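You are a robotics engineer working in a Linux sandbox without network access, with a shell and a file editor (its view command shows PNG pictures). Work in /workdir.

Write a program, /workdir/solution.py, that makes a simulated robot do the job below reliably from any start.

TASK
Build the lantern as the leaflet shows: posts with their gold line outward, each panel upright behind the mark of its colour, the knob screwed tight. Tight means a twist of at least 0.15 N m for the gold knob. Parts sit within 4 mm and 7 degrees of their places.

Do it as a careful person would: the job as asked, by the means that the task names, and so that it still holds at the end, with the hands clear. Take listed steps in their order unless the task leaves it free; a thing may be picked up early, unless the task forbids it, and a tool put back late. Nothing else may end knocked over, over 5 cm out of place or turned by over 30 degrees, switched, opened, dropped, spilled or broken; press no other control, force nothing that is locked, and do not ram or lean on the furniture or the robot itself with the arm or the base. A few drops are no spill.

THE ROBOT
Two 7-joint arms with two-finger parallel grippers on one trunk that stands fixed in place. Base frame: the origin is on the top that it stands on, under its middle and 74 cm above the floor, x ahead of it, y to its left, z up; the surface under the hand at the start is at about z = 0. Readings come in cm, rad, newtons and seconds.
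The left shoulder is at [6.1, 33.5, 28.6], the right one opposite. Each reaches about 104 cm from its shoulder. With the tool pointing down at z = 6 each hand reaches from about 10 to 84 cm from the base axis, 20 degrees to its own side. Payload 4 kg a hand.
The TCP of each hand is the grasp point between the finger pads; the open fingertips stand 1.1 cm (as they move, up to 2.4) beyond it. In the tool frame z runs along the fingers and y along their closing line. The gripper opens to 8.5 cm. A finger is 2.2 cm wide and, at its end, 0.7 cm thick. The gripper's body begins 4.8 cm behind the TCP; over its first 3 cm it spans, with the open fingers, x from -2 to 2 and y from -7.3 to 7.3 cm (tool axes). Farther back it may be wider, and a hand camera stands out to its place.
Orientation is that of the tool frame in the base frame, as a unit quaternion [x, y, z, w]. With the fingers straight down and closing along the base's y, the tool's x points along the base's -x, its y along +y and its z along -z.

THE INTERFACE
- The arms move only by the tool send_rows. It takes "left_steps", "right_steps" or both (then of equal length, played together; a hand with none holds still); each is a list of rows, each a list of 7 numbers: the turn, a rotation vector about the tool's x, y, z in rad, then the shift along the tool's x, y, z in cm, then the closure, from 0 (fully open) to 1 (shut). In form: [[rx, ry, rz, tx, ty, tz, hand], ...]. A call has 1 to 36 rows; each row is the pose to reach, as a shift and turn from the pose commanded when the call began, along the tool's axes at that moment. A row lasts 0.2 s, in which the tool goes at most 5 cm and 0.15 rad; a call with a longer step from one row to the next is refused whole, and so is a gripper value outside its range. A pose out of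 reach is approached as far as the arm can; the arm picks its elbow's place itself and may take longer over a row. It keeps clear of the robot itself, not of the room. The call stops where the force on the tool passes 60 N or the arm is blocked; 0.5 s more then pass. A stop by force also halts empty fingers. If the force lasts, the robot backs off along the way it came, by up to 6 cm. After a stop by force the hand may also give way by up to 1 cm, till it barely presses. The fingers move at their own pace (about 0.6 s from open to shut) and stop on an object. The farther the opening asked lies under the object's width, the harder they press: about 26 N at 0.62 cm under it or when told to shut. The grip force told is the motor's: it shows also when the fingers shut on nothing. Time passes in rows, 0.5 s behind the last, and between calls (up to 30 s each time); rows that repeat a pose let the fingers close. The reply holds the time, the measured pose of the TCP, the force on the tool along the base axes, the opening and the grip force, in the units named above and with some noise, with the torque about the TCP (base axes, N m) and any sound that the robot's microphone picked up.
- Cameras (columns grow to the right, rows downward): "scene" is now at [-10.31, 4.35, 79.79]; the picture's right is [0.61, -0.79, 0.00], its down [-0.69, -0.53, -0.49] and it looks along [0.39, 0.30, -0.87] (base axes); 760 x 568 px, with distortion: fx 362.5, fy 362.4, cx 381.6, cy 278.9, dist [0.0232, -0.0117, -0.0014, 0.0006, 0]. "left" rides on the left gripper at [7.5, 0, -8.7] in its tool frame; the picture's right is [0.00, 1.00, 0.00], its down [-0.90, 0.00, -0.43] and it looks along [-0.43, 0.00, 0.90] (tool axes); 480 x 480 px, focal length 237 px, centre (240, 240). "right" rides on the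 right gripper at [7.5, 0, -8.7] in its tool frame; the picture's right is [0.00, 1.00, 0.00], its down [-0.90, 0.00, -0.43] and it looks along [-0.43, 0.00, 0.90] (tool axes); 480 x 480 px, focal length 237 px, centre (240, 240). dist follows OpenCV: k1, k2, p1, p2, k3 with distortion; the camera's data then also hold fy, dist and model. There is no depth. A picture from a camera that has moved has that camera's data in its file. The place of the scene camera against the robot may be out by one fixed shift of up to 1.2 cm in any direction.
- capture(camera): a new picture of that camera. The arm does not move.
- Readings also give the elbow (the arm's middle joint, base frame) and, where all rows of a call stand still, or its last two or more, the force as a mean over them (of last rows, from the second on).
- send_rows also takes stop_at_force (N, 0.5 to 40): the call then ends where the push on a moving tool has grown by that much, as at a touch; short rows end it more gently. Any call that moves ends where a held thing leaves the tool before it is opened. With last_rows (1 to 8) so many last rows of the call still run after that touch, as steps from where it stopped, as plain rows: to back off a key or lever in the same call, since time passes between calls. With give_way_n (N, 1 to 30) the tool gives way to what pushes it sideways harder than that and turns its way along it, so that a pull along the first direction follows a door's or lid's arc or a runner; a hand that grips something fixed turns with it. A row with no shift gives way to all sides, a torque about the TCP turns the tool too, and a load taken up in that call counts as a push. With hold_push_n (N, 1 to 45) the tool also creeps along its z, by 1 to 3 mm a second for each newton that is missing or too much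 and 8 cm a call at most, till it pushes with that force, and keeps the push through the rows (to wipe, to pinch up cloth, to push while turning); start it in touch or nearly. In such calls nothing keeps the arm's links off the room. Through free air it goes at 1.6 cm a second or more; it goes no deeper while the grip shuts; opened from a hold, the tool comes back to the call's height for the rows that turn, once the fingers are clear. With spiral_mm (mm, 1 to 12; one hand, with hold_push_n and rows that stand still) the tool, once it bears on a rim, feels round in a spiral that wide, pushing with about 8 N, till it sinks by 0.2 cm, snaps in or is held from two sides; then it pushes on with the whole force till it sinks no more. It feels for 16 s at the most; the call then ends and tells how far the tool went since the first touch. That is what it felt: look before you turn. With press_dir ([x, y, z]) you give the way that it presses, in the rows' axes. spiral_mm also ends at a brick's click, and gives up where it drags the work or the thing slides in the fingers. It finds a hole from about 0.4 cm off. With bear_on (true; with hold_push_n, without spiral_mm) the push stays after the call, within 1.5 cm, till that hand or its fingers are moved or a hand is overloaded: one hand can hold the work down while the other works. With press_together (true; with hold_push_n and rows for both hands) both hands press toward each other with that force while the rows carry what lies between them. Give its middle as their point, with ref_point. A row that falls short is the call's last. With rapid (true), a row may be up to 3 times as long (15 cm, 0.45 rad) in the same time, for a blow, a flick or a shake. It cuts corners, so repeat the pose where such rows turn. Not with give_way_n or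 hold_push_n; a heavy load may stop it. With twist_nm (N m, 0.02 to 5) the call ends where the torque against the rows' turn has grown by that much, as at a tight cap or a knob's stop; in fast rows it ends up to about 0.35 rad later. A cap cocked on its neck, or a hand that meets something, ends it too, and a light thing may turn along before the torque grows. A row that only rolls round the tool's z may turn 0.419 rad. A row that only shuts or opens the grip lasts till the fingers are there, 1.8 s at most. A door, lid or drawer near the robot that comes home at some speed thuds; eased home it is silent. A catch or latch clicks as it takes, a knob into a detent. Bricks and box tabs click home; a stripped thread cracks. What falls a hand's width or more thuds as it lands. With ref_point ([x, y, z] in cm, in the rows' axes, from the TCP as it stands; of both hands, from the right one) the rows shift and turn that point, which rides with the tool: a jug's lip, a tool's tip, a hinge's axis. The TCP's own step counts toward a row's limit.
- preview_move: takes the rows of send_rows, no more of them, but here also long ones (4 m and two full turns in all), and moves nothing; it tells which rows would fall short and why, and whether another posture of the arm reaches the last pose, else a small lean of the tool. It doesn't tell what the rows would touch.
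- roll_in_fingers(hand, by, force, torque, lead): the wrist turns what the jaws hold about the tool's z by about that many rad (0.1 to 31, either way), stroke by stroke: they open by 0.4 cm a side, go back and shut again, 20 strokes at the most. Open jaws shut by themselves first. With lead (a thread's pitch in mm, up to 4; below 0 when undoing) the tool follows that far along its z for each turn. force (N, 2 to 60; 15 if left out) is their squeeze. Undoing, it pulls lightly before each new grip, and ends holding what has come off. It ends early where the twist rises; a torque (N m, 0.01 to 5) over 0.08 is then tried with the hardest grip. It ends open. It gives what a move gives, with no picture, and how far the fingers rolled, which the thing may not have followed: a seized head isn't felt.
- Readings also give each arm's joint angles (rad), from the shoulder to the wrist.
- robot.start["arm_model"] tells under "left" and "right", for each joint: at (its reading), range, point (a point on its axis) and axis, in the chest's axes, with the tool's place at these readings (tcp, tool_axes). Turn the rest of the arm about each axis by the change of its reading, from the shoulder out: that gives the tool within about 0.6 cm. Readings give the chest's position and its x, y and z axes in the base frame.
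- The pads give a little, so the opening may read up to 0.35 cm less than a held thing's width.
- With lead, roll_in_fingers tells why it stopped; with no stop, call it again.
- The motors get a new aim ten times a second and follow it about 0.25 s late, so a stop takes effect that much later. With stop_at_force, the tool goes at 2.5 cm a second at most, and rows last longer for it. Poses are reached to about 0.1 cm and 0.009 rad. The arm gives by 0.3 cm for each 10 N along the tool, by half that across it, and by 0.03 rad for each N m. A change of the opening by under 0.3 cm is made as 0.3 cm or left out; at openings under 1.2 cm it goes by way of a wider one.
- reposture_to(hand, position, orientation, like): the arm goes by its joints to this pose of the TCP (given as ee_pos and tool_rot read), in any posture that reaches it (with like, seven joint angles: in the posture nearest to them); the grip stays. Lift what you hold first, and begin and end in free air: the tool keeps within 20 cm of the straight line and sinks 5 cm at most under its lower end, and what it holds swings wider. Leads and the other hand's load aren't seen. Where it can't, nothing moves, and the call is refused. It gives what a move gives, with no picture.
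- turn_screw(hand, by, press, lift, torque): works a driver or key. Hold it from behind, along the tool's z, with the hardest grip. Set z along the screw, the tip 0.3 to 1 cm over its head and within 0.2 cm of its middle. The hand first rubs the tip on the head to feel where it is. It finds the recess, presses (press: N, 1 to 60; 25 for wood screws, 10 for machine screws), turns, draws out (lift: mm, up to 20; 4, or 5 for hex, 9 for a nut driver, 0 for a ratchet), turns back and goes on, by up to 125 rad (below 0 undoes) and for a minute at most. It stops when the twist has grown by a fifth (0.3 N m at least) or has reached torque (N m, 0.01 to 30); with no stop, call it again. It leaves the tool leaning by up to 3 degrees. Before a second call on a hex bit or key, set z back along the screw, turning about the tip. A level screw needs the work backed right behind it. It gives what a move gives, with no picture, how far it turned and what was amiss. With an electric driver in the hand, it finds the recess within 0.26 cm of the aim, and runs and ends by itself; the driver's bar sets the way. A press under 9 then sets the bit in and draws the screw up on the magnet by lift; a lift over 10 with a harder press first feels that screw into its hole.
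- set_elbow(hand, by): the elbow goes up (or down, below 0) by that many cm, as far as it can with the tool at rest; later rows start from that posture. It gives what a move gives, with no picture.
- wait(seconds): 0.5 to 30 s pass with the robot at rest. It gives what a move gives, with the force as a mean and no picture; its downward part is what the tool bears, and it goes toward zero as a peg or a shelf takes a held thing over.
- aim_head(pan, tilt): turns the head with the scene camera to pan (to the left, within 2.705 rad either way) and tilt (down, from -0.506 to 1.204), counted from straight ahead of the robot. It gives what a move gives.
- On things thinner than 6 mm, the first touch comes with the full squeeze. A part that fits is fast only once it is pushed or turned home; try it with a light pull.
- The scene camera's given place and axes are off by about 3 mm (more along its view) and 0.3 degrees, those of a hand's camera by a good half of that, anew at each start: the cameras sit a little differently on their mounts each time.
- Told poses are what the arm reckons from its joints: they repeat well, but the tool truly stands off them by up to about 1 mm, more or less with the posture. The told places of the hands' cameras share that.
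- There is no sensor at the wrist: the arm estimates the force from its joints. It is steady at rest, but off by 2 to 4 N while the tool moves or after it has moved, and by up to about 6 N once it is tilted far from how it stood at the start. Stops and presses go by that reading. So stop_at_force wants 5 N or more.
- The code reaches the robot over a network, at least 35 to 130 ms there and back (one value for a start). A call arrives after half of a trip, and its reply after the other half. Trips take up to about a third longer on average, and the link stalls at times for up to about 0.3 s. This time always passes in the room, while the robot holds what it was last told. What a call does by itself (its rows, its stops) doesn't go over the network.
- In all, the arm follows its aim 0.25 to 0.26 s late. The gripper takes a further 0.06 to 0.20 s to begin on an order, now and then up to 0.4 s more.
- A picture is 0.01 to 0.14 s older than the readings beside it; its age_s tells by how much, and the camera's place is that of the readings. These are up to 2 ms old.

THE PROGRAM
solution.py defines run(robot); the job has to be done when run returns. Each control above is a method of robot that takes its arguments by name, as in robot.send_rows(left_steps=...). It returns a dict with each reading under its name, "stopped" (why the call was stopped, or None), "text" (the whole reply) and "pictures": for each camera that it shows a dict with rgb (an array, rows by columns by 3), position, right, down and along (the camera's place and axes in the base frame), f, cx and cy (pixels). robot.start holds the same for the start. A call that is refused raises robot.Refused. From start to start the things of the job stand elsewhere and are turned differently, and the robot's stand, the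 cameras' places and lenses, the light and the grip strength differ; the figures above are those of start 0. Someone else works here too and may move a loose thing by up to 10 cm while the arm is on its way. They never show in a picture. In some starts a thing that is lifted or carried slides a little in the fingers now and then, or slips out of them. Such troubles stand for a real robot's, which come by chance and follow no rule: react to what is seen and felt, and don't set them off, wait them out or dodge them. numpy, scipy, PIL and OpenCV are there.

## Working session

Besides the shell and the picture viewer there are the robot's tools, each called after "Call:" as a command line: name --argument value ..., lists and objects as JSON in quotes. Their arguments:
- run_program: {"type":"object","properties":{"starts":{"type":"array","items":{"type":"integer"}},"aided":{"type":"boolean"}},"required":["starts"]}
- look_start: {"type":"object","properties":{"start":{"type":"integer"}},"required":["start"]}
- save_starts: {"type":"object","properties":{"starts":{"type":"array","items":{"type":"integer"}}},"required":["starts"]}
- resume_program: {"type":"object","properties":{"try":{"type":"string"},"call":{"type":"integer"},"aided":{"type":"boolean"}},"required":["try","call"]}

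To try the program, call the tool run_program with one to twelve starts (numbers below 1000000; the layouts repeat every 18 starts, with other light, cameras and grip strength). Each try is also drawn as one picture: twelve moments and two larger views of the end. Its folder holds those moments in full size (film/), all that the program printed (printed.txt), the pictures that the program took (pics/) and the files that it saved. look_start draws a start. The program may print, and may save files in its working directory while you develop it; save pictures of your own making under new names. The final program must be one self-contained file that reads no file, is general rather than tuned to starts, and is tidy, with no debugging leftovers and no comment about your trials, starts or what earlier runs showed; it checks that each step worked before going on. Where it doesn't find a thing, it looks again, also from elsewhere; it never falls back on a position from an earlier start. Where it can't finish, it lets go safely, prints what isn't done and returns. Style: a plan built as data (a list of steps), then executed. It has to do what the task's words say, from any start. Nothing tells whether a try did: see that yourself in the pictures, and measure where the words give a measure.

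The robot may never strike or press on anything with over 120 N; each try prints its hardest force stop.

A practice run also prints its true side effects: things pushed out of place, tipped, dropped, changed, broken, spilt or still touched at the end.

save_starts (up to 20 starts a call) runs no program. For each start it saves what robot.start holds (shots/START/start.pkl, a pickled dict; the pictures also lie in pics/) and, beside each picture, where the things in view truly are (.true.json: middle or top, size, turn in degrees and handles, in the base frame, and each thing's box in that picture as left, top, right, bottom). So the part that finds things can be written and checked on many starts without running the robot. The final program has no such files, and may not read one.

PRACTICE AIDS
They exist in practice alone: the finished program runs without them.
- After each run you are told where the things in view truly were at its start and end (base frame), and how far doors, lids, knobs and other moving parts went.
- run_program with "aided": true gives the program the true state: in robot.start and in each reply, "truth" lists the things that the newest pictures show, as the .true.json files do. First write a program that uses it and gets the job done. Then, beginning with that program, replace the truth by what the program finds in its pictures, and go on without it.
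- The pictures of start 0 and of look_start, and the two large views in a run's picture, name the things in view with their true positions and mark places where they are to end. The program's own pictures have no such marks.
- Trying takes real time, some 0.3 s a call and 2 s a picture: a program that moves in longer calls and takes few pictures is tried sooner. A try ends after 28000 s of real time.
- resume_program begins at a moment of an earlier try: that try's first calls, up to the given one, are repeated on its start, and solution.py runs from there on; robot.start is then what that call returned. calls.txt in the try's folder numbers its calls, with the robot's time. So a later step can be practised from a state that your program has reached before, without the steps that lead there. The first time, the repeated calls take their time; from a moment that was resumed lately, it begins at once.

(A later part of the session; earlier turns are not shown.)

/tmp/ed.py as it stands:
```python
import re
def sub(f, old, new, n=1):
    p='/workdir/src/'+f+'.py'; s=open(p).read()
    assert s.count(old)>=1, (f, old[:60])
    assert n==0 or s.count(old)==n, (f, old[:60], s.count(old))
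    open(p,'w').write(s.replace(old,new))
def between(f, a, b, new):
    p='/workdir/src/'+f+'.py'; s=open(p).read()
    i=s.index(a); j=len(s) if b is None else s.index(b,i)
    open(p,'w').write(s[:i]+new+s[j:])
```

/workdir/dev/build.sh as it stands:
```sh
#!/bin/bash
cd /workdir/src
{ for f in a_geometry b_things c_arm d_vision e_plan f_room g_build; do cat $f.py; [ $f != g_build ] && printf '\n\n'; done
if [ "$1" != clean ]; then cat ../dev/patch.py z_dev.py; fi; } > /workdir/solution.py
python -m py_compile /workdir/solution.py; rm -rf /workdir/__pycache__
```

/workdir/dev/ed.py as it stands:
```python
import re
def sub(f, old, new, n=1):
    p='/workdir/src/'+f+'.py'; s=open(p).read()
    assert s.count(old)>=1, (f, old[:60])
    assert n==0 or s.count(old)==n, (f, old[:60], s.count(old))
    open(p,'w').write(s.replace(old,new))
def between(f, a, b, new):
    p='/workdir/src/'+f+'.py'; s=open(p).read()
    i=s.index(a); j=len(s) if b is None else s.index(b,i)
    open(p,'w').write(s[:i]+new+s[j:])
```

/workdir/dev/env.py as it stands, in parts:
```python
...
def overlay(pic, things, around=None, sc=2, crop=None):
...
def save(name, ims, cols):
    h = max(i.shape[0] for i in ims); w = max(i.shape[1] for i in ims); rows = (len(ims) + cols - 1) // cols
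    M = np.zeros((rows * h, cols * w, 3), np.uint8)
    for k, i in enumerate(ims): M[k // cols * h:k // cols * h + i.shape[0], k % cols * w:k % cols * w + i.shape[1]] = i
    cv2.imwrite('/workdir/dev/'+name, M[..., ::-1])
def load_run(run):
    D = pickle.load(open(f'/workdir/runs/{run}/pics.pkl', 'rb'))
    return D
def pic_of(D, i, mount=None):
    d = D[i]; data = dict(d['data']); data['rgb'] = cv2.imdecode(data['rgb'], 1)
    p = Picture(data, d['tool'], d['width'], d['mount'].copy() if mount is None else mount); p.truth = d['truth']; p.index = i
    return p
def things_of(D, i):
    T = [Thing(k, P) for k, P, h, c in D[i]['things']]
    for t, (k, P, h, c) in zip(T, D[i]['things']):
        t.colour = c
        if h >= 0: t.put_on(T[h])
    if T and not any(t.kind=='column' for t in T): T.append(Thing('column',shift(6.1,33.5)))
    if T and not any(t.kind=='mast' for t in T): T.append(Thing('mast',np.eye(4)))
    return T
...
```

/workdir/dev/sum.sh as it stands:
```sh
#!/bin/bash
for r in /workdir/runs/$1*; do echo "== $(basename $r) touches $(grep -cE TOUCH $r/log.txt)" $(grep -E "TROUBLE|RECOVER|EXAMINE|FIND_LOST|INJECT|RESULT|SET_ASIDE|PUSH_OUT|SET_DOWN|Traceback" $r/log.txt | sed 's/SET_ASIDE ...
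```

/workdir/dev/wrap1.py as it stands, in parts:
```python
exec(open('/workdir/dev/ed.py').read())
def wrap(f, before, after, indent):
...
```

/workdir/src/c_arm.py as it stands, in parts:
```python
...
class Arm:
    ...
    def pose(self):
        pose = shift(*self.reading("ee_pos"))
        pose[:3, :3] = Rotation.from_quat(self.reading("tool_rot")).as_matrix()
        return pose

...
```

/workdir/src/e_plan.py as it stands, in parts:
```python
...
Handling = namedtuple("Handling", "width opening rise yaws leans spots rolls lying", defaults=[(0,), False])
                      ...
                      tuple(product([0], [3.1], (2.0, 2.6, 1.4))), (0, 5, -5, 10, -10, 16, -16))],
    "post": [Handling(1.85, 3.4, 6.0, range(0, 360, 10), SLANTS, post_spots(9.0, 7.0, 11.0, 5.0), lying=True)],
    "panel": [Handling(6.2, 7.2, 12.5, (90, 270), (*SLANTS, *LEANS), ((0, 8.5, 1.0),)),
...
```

```bash
cd /workdir; awk '/slipped out/{f=1} f' runs/045_start152/log.txt | grep -vE "agree|^  search|(fit|best) (roof|crown|knob|panel rack|post rack|foot|lamp)" | cut -c1-170 | head -75; grep -B6 -m1 "slipped out" runs/045_start152/log.txt | cut -c1-200
```

```text
  TROUBLE assemble the part slipped out of the fingers
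RECOVER #160
FIND_LOST #176
  best post [56, 57] [0.30 0.30 0.23] d [0.14 0.10 -14.03] [-83 -10 6] z 0.92 T [4.48 -2.40 -0.09] yaw 0.0 tilt 0/5
  fallen post 0.17 [54.1 81.4 3.3] 91
  fit post [56, 57] s0.92 d [-0.15 -0.13 0.03] [-7 14 119] z 3.14 T [-0.02 -0.06 -0.01] yaw -7.5 tilt 90/90
  fit post [56, 57] s0.59 d [-0.18 0.03 0.21] [17 -15 561] z 3.19 T [-0.57 -0.78 0.03] yaw -10.4 tilt 90/90
  fit post [56, 57] s0.59 d [1.33 0.26 0.19] [47 -151 -90] z 2.98 T [0.14 0.01 -0.08] yaw -5.1 tilt 90/90
  fit post [56, 57] s0.55 d [-1.21 -0.79 0.13] [-90 180 368] z 3.72 T [-0.09 -0.08 0.07] yaw -162.1 tilt 90/95
  fit post [56, 57] s0.54 d [-0.03 -0.56 -0.04] [-74 42 221] z 2.62 T [-0.56 -0.88 0.01] yaw -0.7 tilt 90/88
  fit post [56, 57] s0.49 d [0.41 -0.67 0.27] [-94 0 262] z 3.35 T [0.60 0.57 -0.03] yaw -12.4 tilt 90/94
EXAMINE #185 post
  fit post [60, 61] s0.89 d [0.04 0.01 0.01] [-1 0 47] z 3.18 T [-0.02 -0.05 -0.05] yaw -8.4 tilt 90/90
  best post [60, 61] [1.50 1.38 1.36] d [-0.01 -0.00 0.00] [-0 0 7] z 3.18 T [-0.02 -0.05 -0.05] yaw -8.9 tilt 90/90
  fit post [60, 61] s0.90 d [0.00 -0.00 -0.00] [-0 -0 1] z 3.18 T [-0.02 -0.05 -0.05] yaw -8.9 tilt 90/90
ASSEMBLE #193 post
SET_ASIDE #193 post
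 moves post ['3.3@-10'] q [-0.77 0.66 0.00 1.51 0.04 0.81 -0.18] [-0.37 0.50 0.00 1.83 -0.17 0.68 0.78] 0.7s
 moves post ['2.3@18'] q [-0.96 0.78 0.00 1.32 -0.36 1.08 -1.37] [-0.65 0.65 0.00 1.60 -0.38 0.74 -1.95] 0.5s
 moves post ['3.0@-18'] q [-0.75 0.59 0.00 1.68 0.10 0.57 -0.26] [-0.65 0.64 0.00 1.59 -0.37 0.76 1.19] 0.6s
 moves post ['2.3@18'] q [-0.62 0.85 0.00 1.17 0.32 1.23 1.13] [-0.65 0.65 0.00 1.60 -0.38 0.74 -1.95] 0.4s
 moves post ['3.0@-18'] q [-0.78 0.70 0.00 1.48 0.08 0.65 -0.21] [-0.22 0.81 0.00 1.26 0.35 1.10 -1.76] 0.4s
 moves post ['2.6@18'] q [-0.96 0.90 0.00 1.06 -0.34 1.21 -1.42] [-0.65 0.65 0.00 1.60 -0.38 0.74 -1.95] 0.5s
 moves post ['2.6@-18'] q [-0.77 0.70 0.00 1.48 0.08 0.65 -0.22] [-0.65 0.65 0.00 1.60 -0.38 0.74 1.20] 0.5s
 moves post ['3.0@-18'] q [-0.96 0.91 0.00 1.04 -0.34 1.22 1.72] [-0.22 0.81 0.00 1.26 0.35 1.10 -1.76] 0.7s
 moves post ['3.4@-18'] q [-0.79 0.82 0.00 1.25 0.06 0.77 -0.18] [-0.22 0.81 0.00 1.26 0.35 1.10 -1.76] 0.3s
 moves post ['2.7@-18'] q [-0.78 0.82 0.00 1.24 0.07 0.77 -0.19] [-0.65 0.65 0.00 1.60 -0.38 0.74 1.20] 0.3s
 moves post ['2.9@0'] q [-0.70 0.62 0.00 1.60 -0.00 0.92 -0.29] [-0.30 0.57 0.00 1.67 0.00 0.90 0.58] 0.6s
 moves post ['3.2@-10'] q [-0.83 0.50 0.00 1.85 0.05 0.62 -0.20] [-0.37 0.50 0.00 1.83 -0.17 0.68 0.78] 0.6s
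 moves post ['5.4@45'] q [-0.69 0.80 0.00 2.19 -0.20 -0.63 -0.06] [-1.16 1.08 0.00 0.94 -0.82 1.29 -1.20] 3.7s
  fit post [62, 63] s0.73 d [-0.00 0.01 0.13] [-3 -0 -0] z 3.18 T [0.08 0.03 -0.05] yaw -8.7 tilt 90/90
  best post [62, 63] [0.73] d [0.00 -0.00 0.00] [0 0 0] z 3.18 T [0.08 0.04 -0.05] yaw -8.7 tilt 90/90
  best post [62, 63] [0.73 0.53 0.44] d [0.00 -0.00 0.00] [-0 -0 -0] z 3.18 T [0.08 0.03 -0.05] yaw -8.7 tilt 90/90
  pinch post t524 w 2.21 lean 45 roll 0
  TROUBLE set_aside the fingers did not close on the post as expected
  TROUBLE assemble the fingers did not close on the post as expected
RECOVER #204
  fit post [69, 70] s0.83 d [0.01 -0.09 -0.14] [-12 -1 -0] z 3.18 T [-0.01 -0.07 -0.05] yaw -6.0 tilt 90/90
ASSEMBLE #223 post
SET_ASIDE #223 post
 moves post ['2.9@10'] q [-0.73 0.73 0.00 1.38 -0.05 1.19 -0.23] [-0.24 0.67 0.00 1.49 0.10 1.14 0.47] 0.5s
 moves post ['3.3@-10'] q [-0.83 0.50 0.00 1.85 0.04 0.62 -0.18] [-0.37 0.50 0.00 1.83 -0.17 0.68 0.78] 0.5s
 moves post ['3.6@-10'] q [-0.84 0.40 0.00 2.03 0.05 0.54 -0.18] [-0.37 0.50 0.00 1.83 -0.17 0.68 0.78] 0.7s
 moves post ['2.0@18'] q [-0.23 0.75 0.00 1.41 -0.23 1.22 -0.65] [-0.20 0.77 0.00 1.35 0.15 1.31 0.42] 0.5s
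 moves post ['3.4@-18'] q [-0.75 0.60 0.00 1.69 0.11 0.55 -0.27] [-0.22 0.81 0.00 1.26 0.35 1.10 -1.76] 0.6s
 moves post ['2.3@18'] q [-0.96 0.78 0.00 1.32 -0.36 1.07 -1.37] [-0.65 0.65 0.00 1.60 -0.38 0.74 -1.95] 0.5s
 moves post ['2.5@-18'] q [-0.75 0.60 0.00 1.68 0.11 0.55 -0.27] [-0.65 0.65 0.00 1.60 -0.38 0.74 1.19] 0.5s
 moves post ['2.3@18'] q [-0.62 0.85 0.00 1.17 0.32 1.24 1.13] [-0.65 0.65 0.00 1.60 -0.38 0.74 -1.95] 0.5s
 moves post ['4.1@-25'] q [-0.76 0.65 0.00 1.63 0.17 0.45 -0.31] [-0.16 0.82 0.00 1.26 0.48 1.14 -1.88] 0.6s
 moves post ['2.8@-18'] q [-0.96 0.90 0.00 1.06 -0.34 1.21 1.72] [-0.65 0.65 0.00 1.60 -0.38 0.74 1.19] 0.6s
 moves post ['3.1@-10'] q [-0.78 0.77 0.00 1.27 0.03 0.92 -0.17] [-0.58 0.68 0.00 1.47 -0.17 0.88 0.97] 0.5s
 moves post ['3.2@18'] q [-0.96 0.91 0.00 1.04 -0.34 1.21 -1.43] [-0.22 0.81 0.00 1.26 0.35 1.10 1.38] 0.6s
 moves post ['3.9@-18'] q [-0.79 0.82 0.00 1.24 0.07 0.77 -0.19] [-0.22 0.81 0.00 1.26 0.35 1.10 -1.76] 0.4s
 moves post ['7.0@-40'] q [-1.11 1.16 0.00 0.70 -0.69 1.46 1.89] [-0.85 0.66 0.00 1.85 -1.19 0.68 2.11] 0.4s
 moves post ['3.1@-18'] q [-0.78 0.81 0.00 1.23 0.07 0.79 -0.19] [-0.65 0.64 0.00 1.59 -0.37 0.76 1.18] 0.3s
 moves post ['6.4@45'] q [-0.70 0.80 0.00 2.20 -0.17 -0.64 -0.07] [-1.13 0.90 0.00 1.40 -0.69 1.35 -0.74] 3.5s
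  fit post [71, 72] s0.69 d [-0.00 0.03 0.15] [5 0 0] z 3.18 T [0.08 0.05 -0.05] yaw -6.3 tilt 90/90
  best post [71, 72] [0.69] d [0.00 -0.00 -0.00] [0 0 0] z 3.18 T [0.07 0.05 -0.05] yaw -6.3 tilt 90/90
  best post [71, 72] [0.69 0.50 0.47] d [-0.00 -0.00 0.00] [-0 -0 -0] z 3.18 T [0.07 0.05 -0.05] yaw -6.3 tilt 90/90
  pinch post t612 w 2.21 lean 45 roll 0
  TROUBLE set_aside the fingers did not close on the post as expected
  TROUBLE assemble the fingers did not close on the post as expected
RECOVER #236
  fit post [78, 79] s0.83 d [0.00 -0.03 -0.15] [-6 -1 -0] z 3.18 T [-0.01 -0.08 -0.05] yaw -29.9 tilt 90/90
ASSEMBLE #255 post
SET_ASIDE #255 post
 moves post ['2.8@-18'] q [-0.76 0.60 0.00 1.69 0.11 0.55 -0.26] [-0.22 0.81 0.00 1.26 0.35 1.10 -1.76] 0.4s
 moves post ['2.2@18'] q [-0.96 0.78 0.00 1.33 -0.36 1.07 -1.37] [-0.65 0.65 0.00 1.60 -0.38 0.74 -1.95] 0.4s
 moves post ['3.0@-18'] q [-0.75 0.59 0.00 1.68 0.11 0.57 -0.27] [-0.65 0.64 0.00 1.59 -0.37 0.75 1.18] 0.5s
 moves post ['2.2@18'] q [-0.62 0.85 0.00 1.17 0.32 1.24 1.13] [-0.65 0.65 0.00 1.60 -0.38 0.74 -1.95] 0.3s
 moves post ['3.7@-18'] q [-0.77 0.70 0.00 1.48 0.08 0.65 -0.22] [-0.22 0.81 0.00 1.26 0.35 1.10 -1.76] 0.3s
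 moves post ['3.0@-18'] q [-0.96 0.90 0.00 1.05 -0.34 1.22 1.71] [-0.65 0.64 0.00 1.59 -0.37 0.75 1.18] 0.5s
 moves post ['2.6@-18'] q [-0.77 0.70 0.00 1.48 0.09 0.65 -0.23] [-0.65 0.65 0.00 1.60 -0.38 0.74 1.19] 0.3s
 moves post ['3.3@-18'] q [-0.96 0.90 0.00 1.03 -0.33 1.23 1.71] [-0.22 0.80 0.00 1.26 0.35 1.12 -1.75] 0.5s
 moves post ['4.4@-18'] q [-0.79 0.82 0.00 1.25 0.06 0.77 -0.19] [-0.22 0.81 0.00 1.26 0.35 1.10 -1.76] 0.3s
  fit post rack [45, 46] s0.91 d [-0.12 -0.19 0.00] [0 0 -11] z 0.00 
  best post rack [45, 46] [0.71 0.70] d [0.05 0.01 0.00] [0 0 -0] z 0.00 
  best post rack [45, 46] [0.71 0.43 0.43] d [0.00 -0.00 0.00] [0 0 -0] z 0.00 
  best post [45, 46] [0.68] d [-0.01 0.00 0.00] [0 0 -12] z 0.80 T [0.00 0.04 0.00] yaw 0.5 tilt 0/0
  pinch post t366 w 1.56 lean -18 roll 0
   #160 send t370 [52.93 81.86 27.26] e [0.01 -0.05 -1.41] F [-0 2 0] w 0.0 heard: thud stopped in row 7 (left hand): the held thing left the tool; the commanded pose is now the measured one
  TROUBLE assemble the part slipped out of the fingers
```

```bash
cd /workdir; awk '/RECOVER #236/{f=1} f' runs/045_start152/log.txt | grep -vE "agree|^  search|^ moves|(fit|best) (roof|crown|knob|panel rack|post rack|foot|lamp)" | cut -c1-200 | head -30; python - <<'E'
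exec(open('/workdir/dev/env.py').read())
D=load_run('045_start152'); ims=[]
for i in (58,60,62,63,71,80,89,90):
    p=pic_of(D,i); T=things_of(D,i); S=[t for t in T if t.kind=='post' and not t.holder]
    ims.append(cv2.resize(overlay(p,S,T,3,(np.array([59,78,3.]),110)),(400,400))); print(i,D[i]['call'],[ (t['centre'],t['yaw'],t['tilt']) for t in D[i]['truth'] if 'post' in t['name'] and t['tilt']>20], [s.pose[:3].round(2).tolist() for s in S])
save('o.png',ims,4)
E
```

```text
RECOVER #236
  fit post [78, 79] s0.83 d [0.00 -0.03 -0.15] [-6 -1 -0] z 3.18 T [-0.01 -0.08 -0.05] yaw -29.9 tilt 90/90
ASSEMBLE #255 post
SET_ASIDE #255 post
  fit post [80, 81] s0.66 d [0.00 -0.02 0.11] [3 0 0] z 3.18 T [0.02 0.03 -0.05] yaw -30.1 tilt 90/90
  best post [80, 81] [0.66] d [0.00 -0.00 0.00] [-0 -0 -0] z 3.18 T [0.02 0.03 -0.05] yaw -30.1 tilt 90/90
  best post [80, 81] [0.67 0.57 0.55] d [-0.00 0.00 0.00] [0 0 0] z 3.18 T [0.03 0.04 -0.05] yaw -30.1 tilt 90/90
  pinch post t702 w 2.21 lean -45 roll 0
  TROUBLE set_aside the fingers did not close on the post as expected
  TROUBLE assemble the fingers did not close on the post as expected
RECOVER #267
  fit post [87, 88] s0.80 d [0.00 -0.03 -0.13] [-9 -1 -0] z 3.18 T [0.08 0.01 -0.05] yaw -3.6 tilt 90/90
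ASSEMBLE #285 post
SET_ASIDE #285 post
  fit post [89, 90] s0.71 d [0.00 -0.04 0.19] [1 0 0] z 3.18 T [0.15 0.19 -0.05] yaw -3.7 tilt 90/90
  best post [89, 90] [0.71] d [-0.00 0.00 0.00] [0 0 0] z 3.18 T [0.15 0.19 -0.05] yaw -3.7 tilt 90/90
  best post [89, 90] [0.72 0.62 0.58] d [0.00 -0.00 0.00] [-0 -0 -0] z 3.18 T [0.16 0.19 -0.05] yaw -3.7 tilt 90/90
  pinch post t800 w 1.32 lean -45 roll 0
   #301 repo t812 [30.70 70.02 32.74] e [0.65 4.99 -10.22] F [0 0 2] w 0.0 heard: thud stopped (left hand): the held thing left the tool; the commanded pose is now the measured one
  TROUBLE set_aside the part slipped out of the fingers
  TROUBLE assemble the part slipped out of the fingers
RECOVER #301
   #302 send t813 [30.70 70.02 33.71] e [0.00 0.00 -0.29] F [0 -1 -1] w 0.0 heard: thud, thud
FIND_LOST #317
  best post [100, 101] [0.38 0.38 0.35] d [-6.80 -26.98 -14.96] [-974 -1243 -816] z 2.81 T [3.76 -0.77 4.85] yaw 171.7 tilt 0/89
  fallen post 0.01 [50.9 44.2 0.2] 70
  fallen post 0.00 [28.3 52.8 18.8] 169
  fallen post 0.15 [32.8 118.0 4.3] 108
  fit post [96, 97] s0.30 d [-0.11 -1.10 0.18] [-160 -3 -53] z 5.01 T [18.86 -35.36 5.60] yaw -107.8 tilt 0/115
  fit post [96, 97] s0.30 d [-0.03 -1.10 0.24] [-115 -8 -44] z 4.58 T [18.99 -35.85 5.55] yaw -109.1 tilt 0/111
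58 187 [([50.1, 75.8, 3.0], -42.0, 90)] []
60 191 [([50.1, 75.8, 3.0], -42.0, 90)] []
62 198 [([50.1, 75.8, 3.0], -42.0, 90)] [[[0.08, -0.8, -0.59, 54.17], [-0.05, 0.59, -0.81, 81.32], [0.99, 0.1, 0.01, 3.18]]]
63 200 [([50.1, 75.8, 3.0], -42.0, 90)] [[[0.08, -0.8, -0.59, 54.17], [-0.05, 0.59, -0.81, 81.32], [0.99, 0.1, 0.01, 3.18]]]
71 230 [([50.1, 75.8, 3.0], -40.0, 90)] [[[0.08, -0.79, -0.6, 54.24], [-0.06, 0.6, -0.8, 81.28], [0.99, 0.1, 0.01, 3.18]]]
80 261 [([50.1, 75.8, 3.0], -64.0, 90)] [[[0.08, -0.79, -0.61, 54.24], [-0.06, 0.6, -0.8, 81.28], [0.99, 0.1, 0.01, 3.18]]]
89 291 [([50.2, 75.9, 3.0], -38.0, 90)] [[[0.08, -0.79, -0.61, 54.29], [-0.06, 0.61, -0.79, 81.27], [0.99, 0.1, 0.01, 3.18]]]
90 293 [([50.2, 75.9, 3.0], -38.0, 90)] [[[0.08, -0.79, -0.61, 54.29], [-0.06, 0.61, -0.79, 81.27], [0.99, 0.1, 0.01, 3.18]]]
```

View /workdir/dev/o.png

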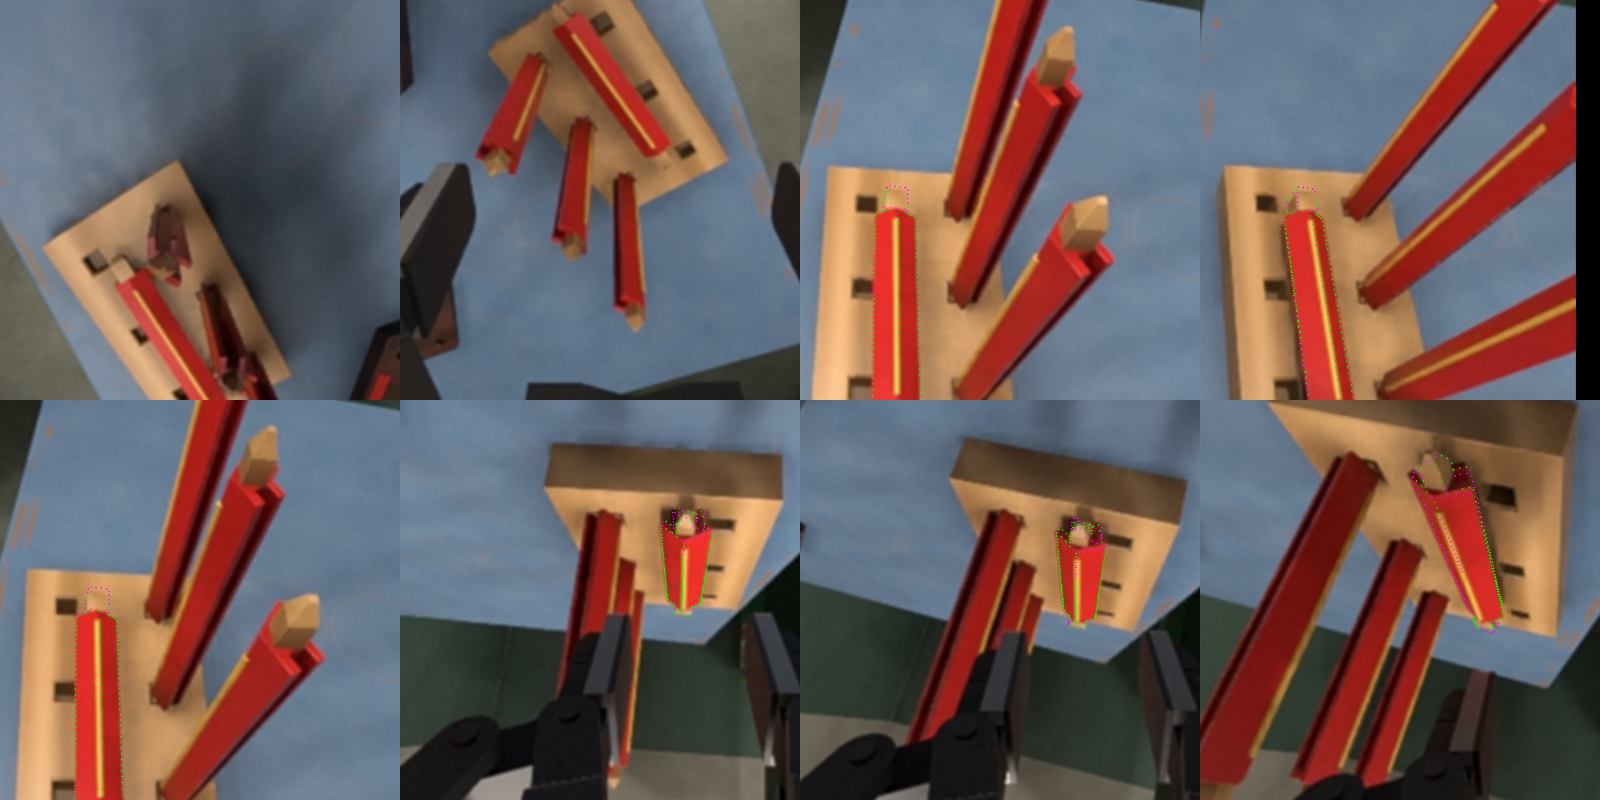

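```bash
cd /workdir; grep -B12 -m1 "did not close" runs/045_start155/log.txt | cut -c1-200; grep -A3 "RECOVER #495" runs/045_start155/log.txt | cut -c1-150; grep "pinch crown\|fit crown" runs/045_start155/log.txt | tail -8 | cut -c1-150; echo; grep -B8 -m1 "fell short" runs/045_start156/log.txt | cut -c1-260; sed -n 194,199p runs/045_start156/calls.txt | cut -c1-400
```

```text
CHECK_SEATED #481 panel
  fit foot [131, 132] s0.75 d [-0.01 -0.00 0.00] [0 0 1] z 0.00 T [-0.06 0.05 0.05] yaw 0.3 tilt 0/0
  search foot 0.37 [57.9 51.8 0.0]
  fit foot [131, 132] s0.54 d [0.07 -0.50 0.00] [0 0 20] z 0.00 T [-0.12 -0.09 0.05] yaw -1.3 tilt 0/0
  best foot [131, 132] [0.74] d [-0.00 -0.15 0.00] [0 0 -27] z 0.00 T [-0.06 0.05 0.05] yaw 0.3 tilt 0/0
  agree foot 0.17
  best foot [131, 132] [0.75 0.42 0.40] d [-0.00 0.00 0.00] [0 0 -0] z 0.00 T [-0.06 0.05 0.05] yaw 0.3 tilt 0/0
  fit panel [131, 132] s0.79 d [0.08 0.08 -0.15] [-3 -1 2] z 1.85 T [-0.10 -0.02 0.15] yaw -0.8 tilt 0/0
ASSEMBLE #485 crown
 moves crown ['3.2@-24'] q [-0.50 1.15 0.00 0.89 0.11 0.70 -0.24] [-0.26 0.47 0.00 1.85 0.31 0.45 -0.58] 0.2s
  fit crown [133, 134] s0.91 d [0.14 0.28 0.00] [0 0 -2] z 0.00 T [0.01 -0.00 0.00] yaw 0.4 tilt 0/0
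  pinch crown t1083 w 0.0 lean -24 roll 0
  TROUBLE assemble the fingers did not close on the crown as expected
RECOVER #495
  fit roof [140, 141] s0.82 d [0.17 0.01 0.00] [0 0 0] z 0.00 T [-0.05 0.04 0.00] yaw 0.3 tilt 0/0
  fit foot [140, 141] s0.76 d [0.13 -0.00 0.00] [0 0 -11] z 0.00 T [-0.17 0.11 0.05] yaw 0.9 tilt 0/0
  search foot 0.40 [57.9 51.0 0.0]
  fit crown [140, 141] s0.82 d [1.14 1.44 0.00] [0 0 -202] z 0.00 T [-0.18 0.09 0.00] yaw -0.2 tilt 0/0
  fit crown [140, 141] s0.65 d [2.01 0.31 0.00] [0 0 -278] z 0.00 T [0.03 0.14 0.00] yaw -4.1 tilt 0/0
  fit crown [140, 141] s0.53 d [-1.04 0.87 0.00] [0 0 -179] z 0.00 T [-0.03 0.25 0.00] yaw -5.6 tilt 0/0
  fit crown [140, 141] s0.82 d [2.53 0.07 0.00] [0 0 -269] z 0.00 T [-0.17 0.09 0.00] yaw -0.3 tilt 0/0
  fit crown [140, 141] s0.56 d [-0.47 2.57 0.00] [0 0 -202] z 0.00 T [0.14 0.17 0.00] yaw -4.7 tilt 0/0
  fit crown [142, 143] s0.92 d [-0.18 0.07 0.00] [0 0 -4] z 0.00 T [-0.03 -0.04 0.00] yaw 0.1 tilt 0/0
  pinch crown t1150 w 3.48 lean -36 roll 0
  fit crown [149, 150] s0.94 d [-0.02 -0.06 0.11] [-2 4 4] z 13.06 T [-0.02 -0.01 -0.06] yaw 0.2 tilt 0/0

 moves post ['2.5@-10'] q [-0.56 0.65 0.00 1.59 0.17 0.79 -0.88] [-0.52 0.45 0.00 1.95 -0.23 0.81 2.04] 0.5s
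 moves post ['2.3@10'] q [-0.65 0.48 0.00 1.92 0.19 0.62 2.31] [-0.52 0.45 0.00 1.95 -0.23 0.81 -1.10] 0.8s
 moves post ['8.6@55'] q [-0.24 0.94 0.00 1.58 1.06 0.73 -1.86] [-0.22 1.13 0.00 1.14 1.01 1.28 0.91] 3.6s
  fit post [62, 63] s0.69 d [0.02 0.03 0.07] [-2 1 -0] z 0.76 T [0.00 0.02 -0.08] yaw -0.3 tilt 91/91
  search post
  best post [62, 63] [0.69] d [-0.00 -0.00 0.00] [-0 0 -0] z 0.76 T [0.00 0.02 -0.08] yaw -0.3 tilt 91/91
  agree post -0.30
  best post [62, 63] [0.69 0.63 0.59] d [-0.00 -0.00 -0.00] [-0 0 -0] z 0.76 T [0.00 0.02 -0.08] yaw -0.3 tilt 91/91
  TROUBLE set_aside the arm fell short of its aim
194 484.5 s send_rows
195 484.6 s capture
196 486.9 s send_rows
197 491.1 s send_rows
198 492.1 s send_rows
199 493.8 s send_rows
```

```bash
cd /workdir; python - <<'E'
exec(open('/workdir/dev/ed.py').read())
sub('e_plan','Handling(1.85, 3.4,','Handling(2.2, 3.4,',2)
E
dev/build.sh; grep -h "pinch post" runs/0[2-4]*/log.txt | awk '{print $5}' | sort -n | uniq -c | tr '\n' ';'
```

```text
      1 1.32;     78 1.55;    211 1.56;    100 1.57;      1 1.58;      1 1.59;      1 1.6;      3 1.60;      2 1.61;      3 1.64;      5 1.65;      1 1.67;      1 1.68;      1 1.89;      2 1.91;      6 1.92;      1 2.19;      4 2.21;      4 3.43;      1 3.80;
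```

Call:
run_program --starts '[152,158,159,160,161,162]' --aided true

```text
start 152: the program ran to its end; ended at 1899 s after 746 calls; force stops 0; side effects: none; picture: runs/046_start152/film.png
truly, at the start (base frame, cm): lantern foot middle [53.3, 53.6, 9.9], turned -46.0 degrees; lantern lamp middle [40.7, 66.3, 2.4], turned 84.0 degrees; lantern post middle [53.2, 82.3, 7.6], turned 143.0 degrees; red lantern panel middle [27.6, 53.9, 6.0], turned -145.0 degrees; lantern post middle [49.9, 77.9, 7.6], turned 143.0 degrees; cream lantern panel middle [20.7, 49.2, 6.0], turned -145.0 degrees; lantern post middle [46.6, 73.5, 7.6], turned 143.0 degrees; red lantern panel middle [29.9, 50.7, 6.0], turned -145.0 degrees; lantern post middle [57.2, 79.3, 7.6], turned 143.0 degrees; cream lantern panel middle [23.0, 45.9, 6.0], turned -145.0 degrees; lantern post middle [53.9, 74.9, 7.6], turned 143.0 degrees; red lantern panel middle [32.2, 47.4, 6.0], turned -145.0 degrees; lantern post middle [50.6, 70.5, 7.6], turned 143.0 degrees; cream lantern panel middle [25.2, 42.6, 6.0], turned -145.0 degrees; lantern crown middle [80.5, 62.6, 1.4], turned -44.0 degrees; lantern roof middle [36.3, 27.0, 2.3], turned -46.0 degrees
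truly, at the end (base frame, cm): lantern foot middle [53.4, 53.7, 9.9], turned -47.0 degrees; lantern post middle [48.5, 58.8, 7.4], turned 133.0 degrees; lantern post middle [46.5, 52.0, 7.4], turned -166.0 degrees; red lantern panel middle [48.8, 49.4, 7.4], turned -46.0 degrees; lantern post middle [58.3, 48.6, 7.4], turned -47.0 degrees; cream lantern panel middle [47.4, 55.4, 7.4], turned -106.0 degrees; lantern post middle [51.4, 46.9, 7.4], turned -107.0 degrees; cream lantern panel middle [54.9, 47.6, 7.4], turned 14.0 degrees; lantern crown middle [53.4, 53.8, 14.4], turned 13.0 degrees; lantern roof middle [53.4, 53.7, 16.8], turned 13.0 degrees; gold knob middle [53.4, 53.7, 20.7], turned -70.0 degrees; post holder middle [51.8, 76.5, 1.1], turned -127.0 degrees; lantern leaflet middle [69.4, 25.6, 13.3], turned -136.0 degrees; lantern carton middle [43.7, -4.8, 6.0], turned -132.0 degrees; panel holder middle [26.5, 48.1, 1.1], turned -145.0 degrees
set post 4: the part slipped out of the fingers
set post 4: the post is not in its slot
set post 4: the post is not where it was
The lantern is built.

start 158: the program ran to its end; ended at 1427 s after 596 calls; force stops 0; side effects: none; picture: runs/046_start158/film.png
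truly, at the start (base frame, cm): lantern foot middle [50.4, 49.4, 9.9], turned 35.0 degrees; lantern lamp middle [42.5, 64.9, 2.4], turned 107.0 degrees; lantern post middle [58.0, 85.2, 7.6], turned 136.0 degrees; red lantern panel middle [21.8, 47.9, 6.0], turned -113.0 degrees; lantern post middle [54.2, 81.2, 7.6], turned 136.0 degrees; cream lantern panel middle [18.5, 40.1, 6.0], turned -113.0 degrees; lantern post middle [50.4, 77.2, 7.6], turned 136.0 degrees; red lantern panel middle [25.5, 46.4, 6.0], turned -113.0 degrees; lantern post middle [61.6, 81.7, 7.6], turned 136.0 degrees; cream lantern panel middle [22.2, 38.6, 6.0], turned -113.0 degrees; lantern post middle [57.8, 77.7, 7.6], turned 136.0 degrees; red lantern panel middle [29.2, 44.8, 6.0], turned -113.0 degrees; lantern post middle [54.0, 73.8, 7.6], turned 136.0 degrees; cream lantern panel middle [25.9, 37.1, 6.0], turned -113.0 degrees; lantern crown middle [75.8, 71.4, 1.4], turned -93.0 degrees; lantern roof middle [36.5, 25.1, 2.3], turned 55.0 degrees
truly, at the end (base frame, cm): lantern foot middle [50.4, 49.4, 9.9], turned 35.0 degrees; lantern post middle [44.6, 45.4, 7.4], turned -145.0 degrees; lantern post middle [44.0, 52.4, 7.4], turned 156.0 degrees; cream lantern panel middle [47.7, 43.8, 7.4], turned 155.0 degrees; red lantern panel middle [44.1, 48.9, 7.4], turned -85.0 degrees; lantern post middle [51.0, 42.4, 7.4], turned -85.0 degrees; lantern crown middle [50.4, 49.4, 14.4], turned -145.0 degrees; lantern roof middle [50.3, 49.4, 16.8], turned -25.0 degrees; gold knob middle [50.4, 49.4, 20.7], turned 163.0 degrees; lantern leaflet middle [70.2, 26.7, 13.3], turned -137.0 degrees; lantern carton middle [43.7, -4.8, 6.0], turned -132.0 degrees; panel holder middle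 [24.0, 42.4, 1.1], turned -113.0 degrees; post holder middle [55.9, 79.6, 1.1], turned -134.0 degrees
The lantern is built.

start 159: the program ran to its end; ended at 1463 s after 593 calls; force stops 0; side effects: none; picture: runs/046_start159/film.png
truly, at the start (base frame, cm): lantern foot middle [56.8, 49.8, 9.9], turned -148.0 degrees; lantern lamp middle [39.5, 71.9, 2.4], turned 1.0 degrees; lantern post middle [56.9, 85.0, 7.6], turned 151.0 degrees; red lantern panel middle [35.5, 63.0, 6.0], turned -135.0 degrees; lantern post middle [54.2, 80.2, 7.6], turned 151.0 degrees; cream lantern panel middle [29.6, 57.1, 6.0], turned -135.0 degrees; lantern post middle [51.6, 75.4, 7.6], turned 151.0 degrees; red lantern panel middle [38.3, 60.2, 6.0], turned -135.0 degrees; lantern post middle [61.3, 82.5, 7.6], turned 151.0 degrees; cream lantern panel middle [32.4, 54.2, 6.0], turned -135.0 degrees; lantern post middle [58.6, 77.7, 7.6], turned 151.0 degrees; red lantern panel middle [41.2, 57.4, 6.0], turned -135.0 degrees; lantern post middle [55.9, 72.9, 7.6], turned 151.0 degrees; cream lantern panel middle [35.3, 51.4, 6.0], turned -135.0 degrees; lantern crown middle [80.7, 71.9, 1.4], turned -162.0 degrees; lantern roof middle [37.5, 30.3, 2.3], turned -150.0 degrees
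truly, at the end (base frame, cm): lantern foot middle [56.9, 49.8, 9.9], turned -148.0 degrees; lantern post middle [50.8, 46.2, 7.4], turned -149.0 degrees; cream lantern panel middle [50.6, 49.7, 7.4], turned -89.0 degrees; lantern post middle [50.7, 53.2, 7.4], turned 153.0 degrees; red lantern panel middle [53.9, 44.5, 7.4], turned 151.0 degrees; lantern post middle [57.0, 42.8, 7.4], turned -89.0 degrees; lantern crown middle [56.9, 49.9, 14.4], turned 151.0 degrees; lantern roof middle [56.9, 49.9, 16.8], turned -88.0 degrees; gold knob middle [56.9, 49.8, 20.7], turned -81.0 degrees; lantern leaflet middle [77.7, 32.3, 13.3], turned -136.0 degrees; panel holder middle [35.5, 57.1, 1.1], turned -135.0 degrees; post holder middle [56.3, 79.0, 1.1], turned -119.0 degrees
The lantern is built.

start 160: the program ran to its end; ended at 1394 s after 580 calls; force stops 0; side effects: none; picture: runs/046_start160/film.png
truly, at the start (base frame, cm): lantern foot middle [47.1, 42.0, 9.9], turned 123.0 degrees; lantern lamp middle [43.4, 67.5, 2.4], turned -136.0 degrees; lantern post middle [58.5, 86.8, 7.6], turned 129.0 degrees; red lantern panel middle [21.7, 51.4, 6.0], turned -125.0 degrees; lantern post middle [54.2, 83.4, 7.6], turned 129.0 degrees; cream lantern panel middle [16.9, 44.5, 6.0], turned -125.0 degrees; lantern post middle [49.9, 79.9, 7.6], turned 129.0 degrees; red lantern panel middle [25.0, 49.2, 6.0], turned -125.0 degrees; lantern post middle [61.6, 82.9, 7.6], turned 129.0 degrees; cream lantern panel middle [20.2, 42.3, 6.0], turned -125.0 degrees; lantern post middle [57.3, 79.5, 7.6], turned 129.0 degrees; red lantern panel middle [28.3, 46.9, 6.0], turned -125.0 degrees; lantern post middle [53.0, 76.0, 7.6], turned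 129.0 degrees; cream lantern panel middle [23.5, 40.0, 6.0], turned -125.0 degrees; lantern crown middle [70.8, 63.5, 1.4], turned 173.0 degrees; lantern roof middle [37.7, 17.0, 2.3], turned 42.0 degrees
truly, at the end (base frame, cm): lantern foot middle [47.2, 42.1, 9.9], turned 123.0 degrees; red lantern panel middle [41.6, 45.0, 7.4], turned -118.0 degrees; lantern post middle [43.9, 35.9, 7.4], turned -117.0 degrees; lantern post middle [40.1, 41.8, 7.4], turned -177.0 degrees; red lantern panel middle [47.4, 35.9, 7.4], turned 3.0 degrees; lantern post middle [50.9, 36.2, 7.4], turned -57.0 degrees; lantern post middle [43.4, 48.1, 7.4], turned 123.0 degrees; cream lantern panel middle [41.9, 38.8, 7.4], turned -57.0 degrees; lantern crown middle [47.2, 42.1, 14.4], turned 122.0 degrees; lantern roof middle [47.1, 42.2, 16.8], turned 3.0 degrees; gold knob middle [47.2, 42.1, 20.7], turned -130.0 degrees; lantern leaflet middle [73.9, 31.8, 13.3], turned -131.0 degrees; panel holder middle [22.8, 45.6, 1.1], turned -125.0 degrees; lantern carton middle [43.7, -4.8, 6.0], turned -132.0 degrees
The lantern is built.

start 161: the program ran to its end; ended at 1685 s after 687 calls; force stops 0; side effects: none; picture: runs/046_start161/film.png
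truly, at the start (base frame, cm): lantern foot middle [56.3, 49.3, 9.9], turned 161.0 degrees; lantern lamp middle [36.3, 51.9, 2.4], turned 138.0 degrees; lantern post middle [50.5, 78.4, 7.6], turned 142.0 degrees; red lantern panel middle [19.9, 50.7, 6.0], turned -129.0 degrees; lantern post middle [47.1, 74.0, 7.6], turned 142.0 degrees; lantern post middle [43.7, 69.7, 7.6], turned 142.0 degrees; red lantern panel middle [23.0, 48.2, 6.0], turned -129.0 degrees; lantern post middle [54.5, 75.3, 7.6], turned 142.0 degrees; lantern post middle [51.1, 71.0, 7.6], turned 142.0 degrees; red lantern panel middle [26.2, 45.7, 6.0], turned -129.0 degrees; lantern post middle [47.7, 66.6, 7.6], turned 142.0 degrees; cream lantern panel middle [20.9, 39.1, 6.0], turned -129.0 degrees; lantern crown middle [72.9, 66.6, 1.4], turned 33.0 degrees; lantern roof middle [34.0, 29.1, 2.3], turned 148.0 degrees; gold knob middle [41.8, 57.2, 1.3], turned -33.0 degrees; lantern carton middle [43.7, -4.8, 6.0], turned -132.0 degrees
truly, at the end (base frame, cm): lantern foot middle [56.3, 49.3, 9.9], turned 161.0 degrees; red lantern panel middle [50.3, 48.1, 7.4], turned -79.0 degrees; lantern post middle [49.7, 51.6, 7.4], turned 161.0 degrees; lantern post middle [51.0, 44.7, 7.4], turned -139.0 degrees; lantern post middle [57.7, 42.4, 7.4], turned -79.0 degrees; cream lantern panel middle [54.4, 43.4, 7.4], turned 161.0 degrees; lantern crown middle [56.3, 49.3, 14.4], turned 41.0 degrees; lantern roof middle [56.4, 49.3, 16.8], turned -79.0 degrees; gold knob middle [56.3, 49.3, 20.7], turned -154.0 degrees; lantern leaflet middle [69.3, 23.9, 13.3], turned -134.0 degrees; lantern carton middle [43.7, -4.8, 6.0], turned -132.0 degrees; post holder middle [48.9, 72.5, 1.1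], turned -128.0 degrees
slide in cream panel 3: the panel is not in its slot
The lantern is built.

start 162: the program ran to its end; ended at 1738 s after 731 calls; force stops 0; side effects: none; picture: runs/046_start162/film.png
truly, at the start (base frame, cm): lantern foot middle [24.7, 40.3, 9.9], turned 29.0 degrees; lantern lamp middle [7.3, 44.2, 2.4], turned -159.0 degrees; lantern post middle [2.8, 71.4, 7.6], turned 165.0 degrees; red lantern panel middle [2.8, 19.5, 6.0], turned -82.0 degrees; lantern post middle [1.4, 66.1, 7.6], turned 165.0 degrees; cream lantern panel middle [3.9, 11.2, 6.0], turned -82.0 degrees; lantern post middle [0.0, 60.8, 7.6], turned 165.0 degrees; red lantern panel middle [6.8, 20.0, 6.0], turned -82.0 degrees; lantern post middle [7.7, 70.2, 7.6], turned 165.0 degrees; cream lantern panel middle [7.9, 11.7, 6.0], turned -82.0 degrees; lantern post middle [6.3, 64.8, 7.6], turned 165.0 degrees; red lantern panel middle [10.7, 20.6, 6.0], turned -82.0 degrees; lantern post middle [4.9, 59.5, 7.6], turned 165.0 degrees; cream lantern panel middle [11.9, 12.2, 6.0], turned -82.0 degrees; lantern crown middle [25.6, 69.9, 1.4], turned 143.0 degrees; lantern roof middle [28.6, 12.2, 2.3], turned 1.0 degrees
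truly, at the end (base frame, cm): lantern foot middle [30.0, 47.0, 9.9], turned 29.0 degrees; lantern post middle [29.9, 40.0, 7.4], turned -92.0 degrees; red lantern panel middle [33.0, 41.6, 7.4], turned 29.0 degrees; lantern post middle [36.2, 50.5, 7.4], turned 30.0 degrees; cream lantern panel middle [36.3, 47.0, 7.4], turned -91.0 degrees; lantern post middle [23.8, 43.6, 7.4], turned -152.0 degrees; lantern post middle [36.1, 43.4, 7.4], turned -31.0 degrees; cream lantern panel middle [26.8, 41.7, 7.4], turned -30.0 degrees; red lantern panel middle [23.8, 47.1, 7.4], turned -91.0 degrees; lantern post middle [24.0, 50.7, 7.4], turned 150.0 degrees; lantern crown middle [30.0, 47.1, 14.4], turned -91.0 degrees; lantern roof middle [30.0, 47.0, 16.8], turned 29.0 degrees; gold knob middle [30.0, 47.0, 20.7], turned -30.0 degrees; lantern leaflet middle [52.7, 38.1, 13.3], turned -89.0 degrees
The lantern is built.
```

```bash
cd /workdir; dev/sum.sh 046
```

```text
== 046_start152 touches 11 ! assemble the part slipped out of the fingers RECOVER #197 FIND_LOST #215 EXAMINE #224 post aside #232 post EXAMINE #260 post ! assemble the post is not in its slot RECOVER #279 FIND_LOST #296 ! assemble the post is not where it was RECOVER #311 FIND_LOST #328
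== 046_start158 touches 10
== 046_start159 touches 10
== 046_start160 touches 10
== 046_start161 touches 13 aside #449 panel ! set_aside the panel is not in its slot ! assemble the panel is not in its slot RECOVER #474 FIND_LOST #492 aside #601 knob aside #624 knob
== 046_start162 touches 15 aside #98 foot aside #362 panel aside #419 panel aside #541 panel aside #668 knob
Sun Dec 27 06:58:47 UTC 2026
```

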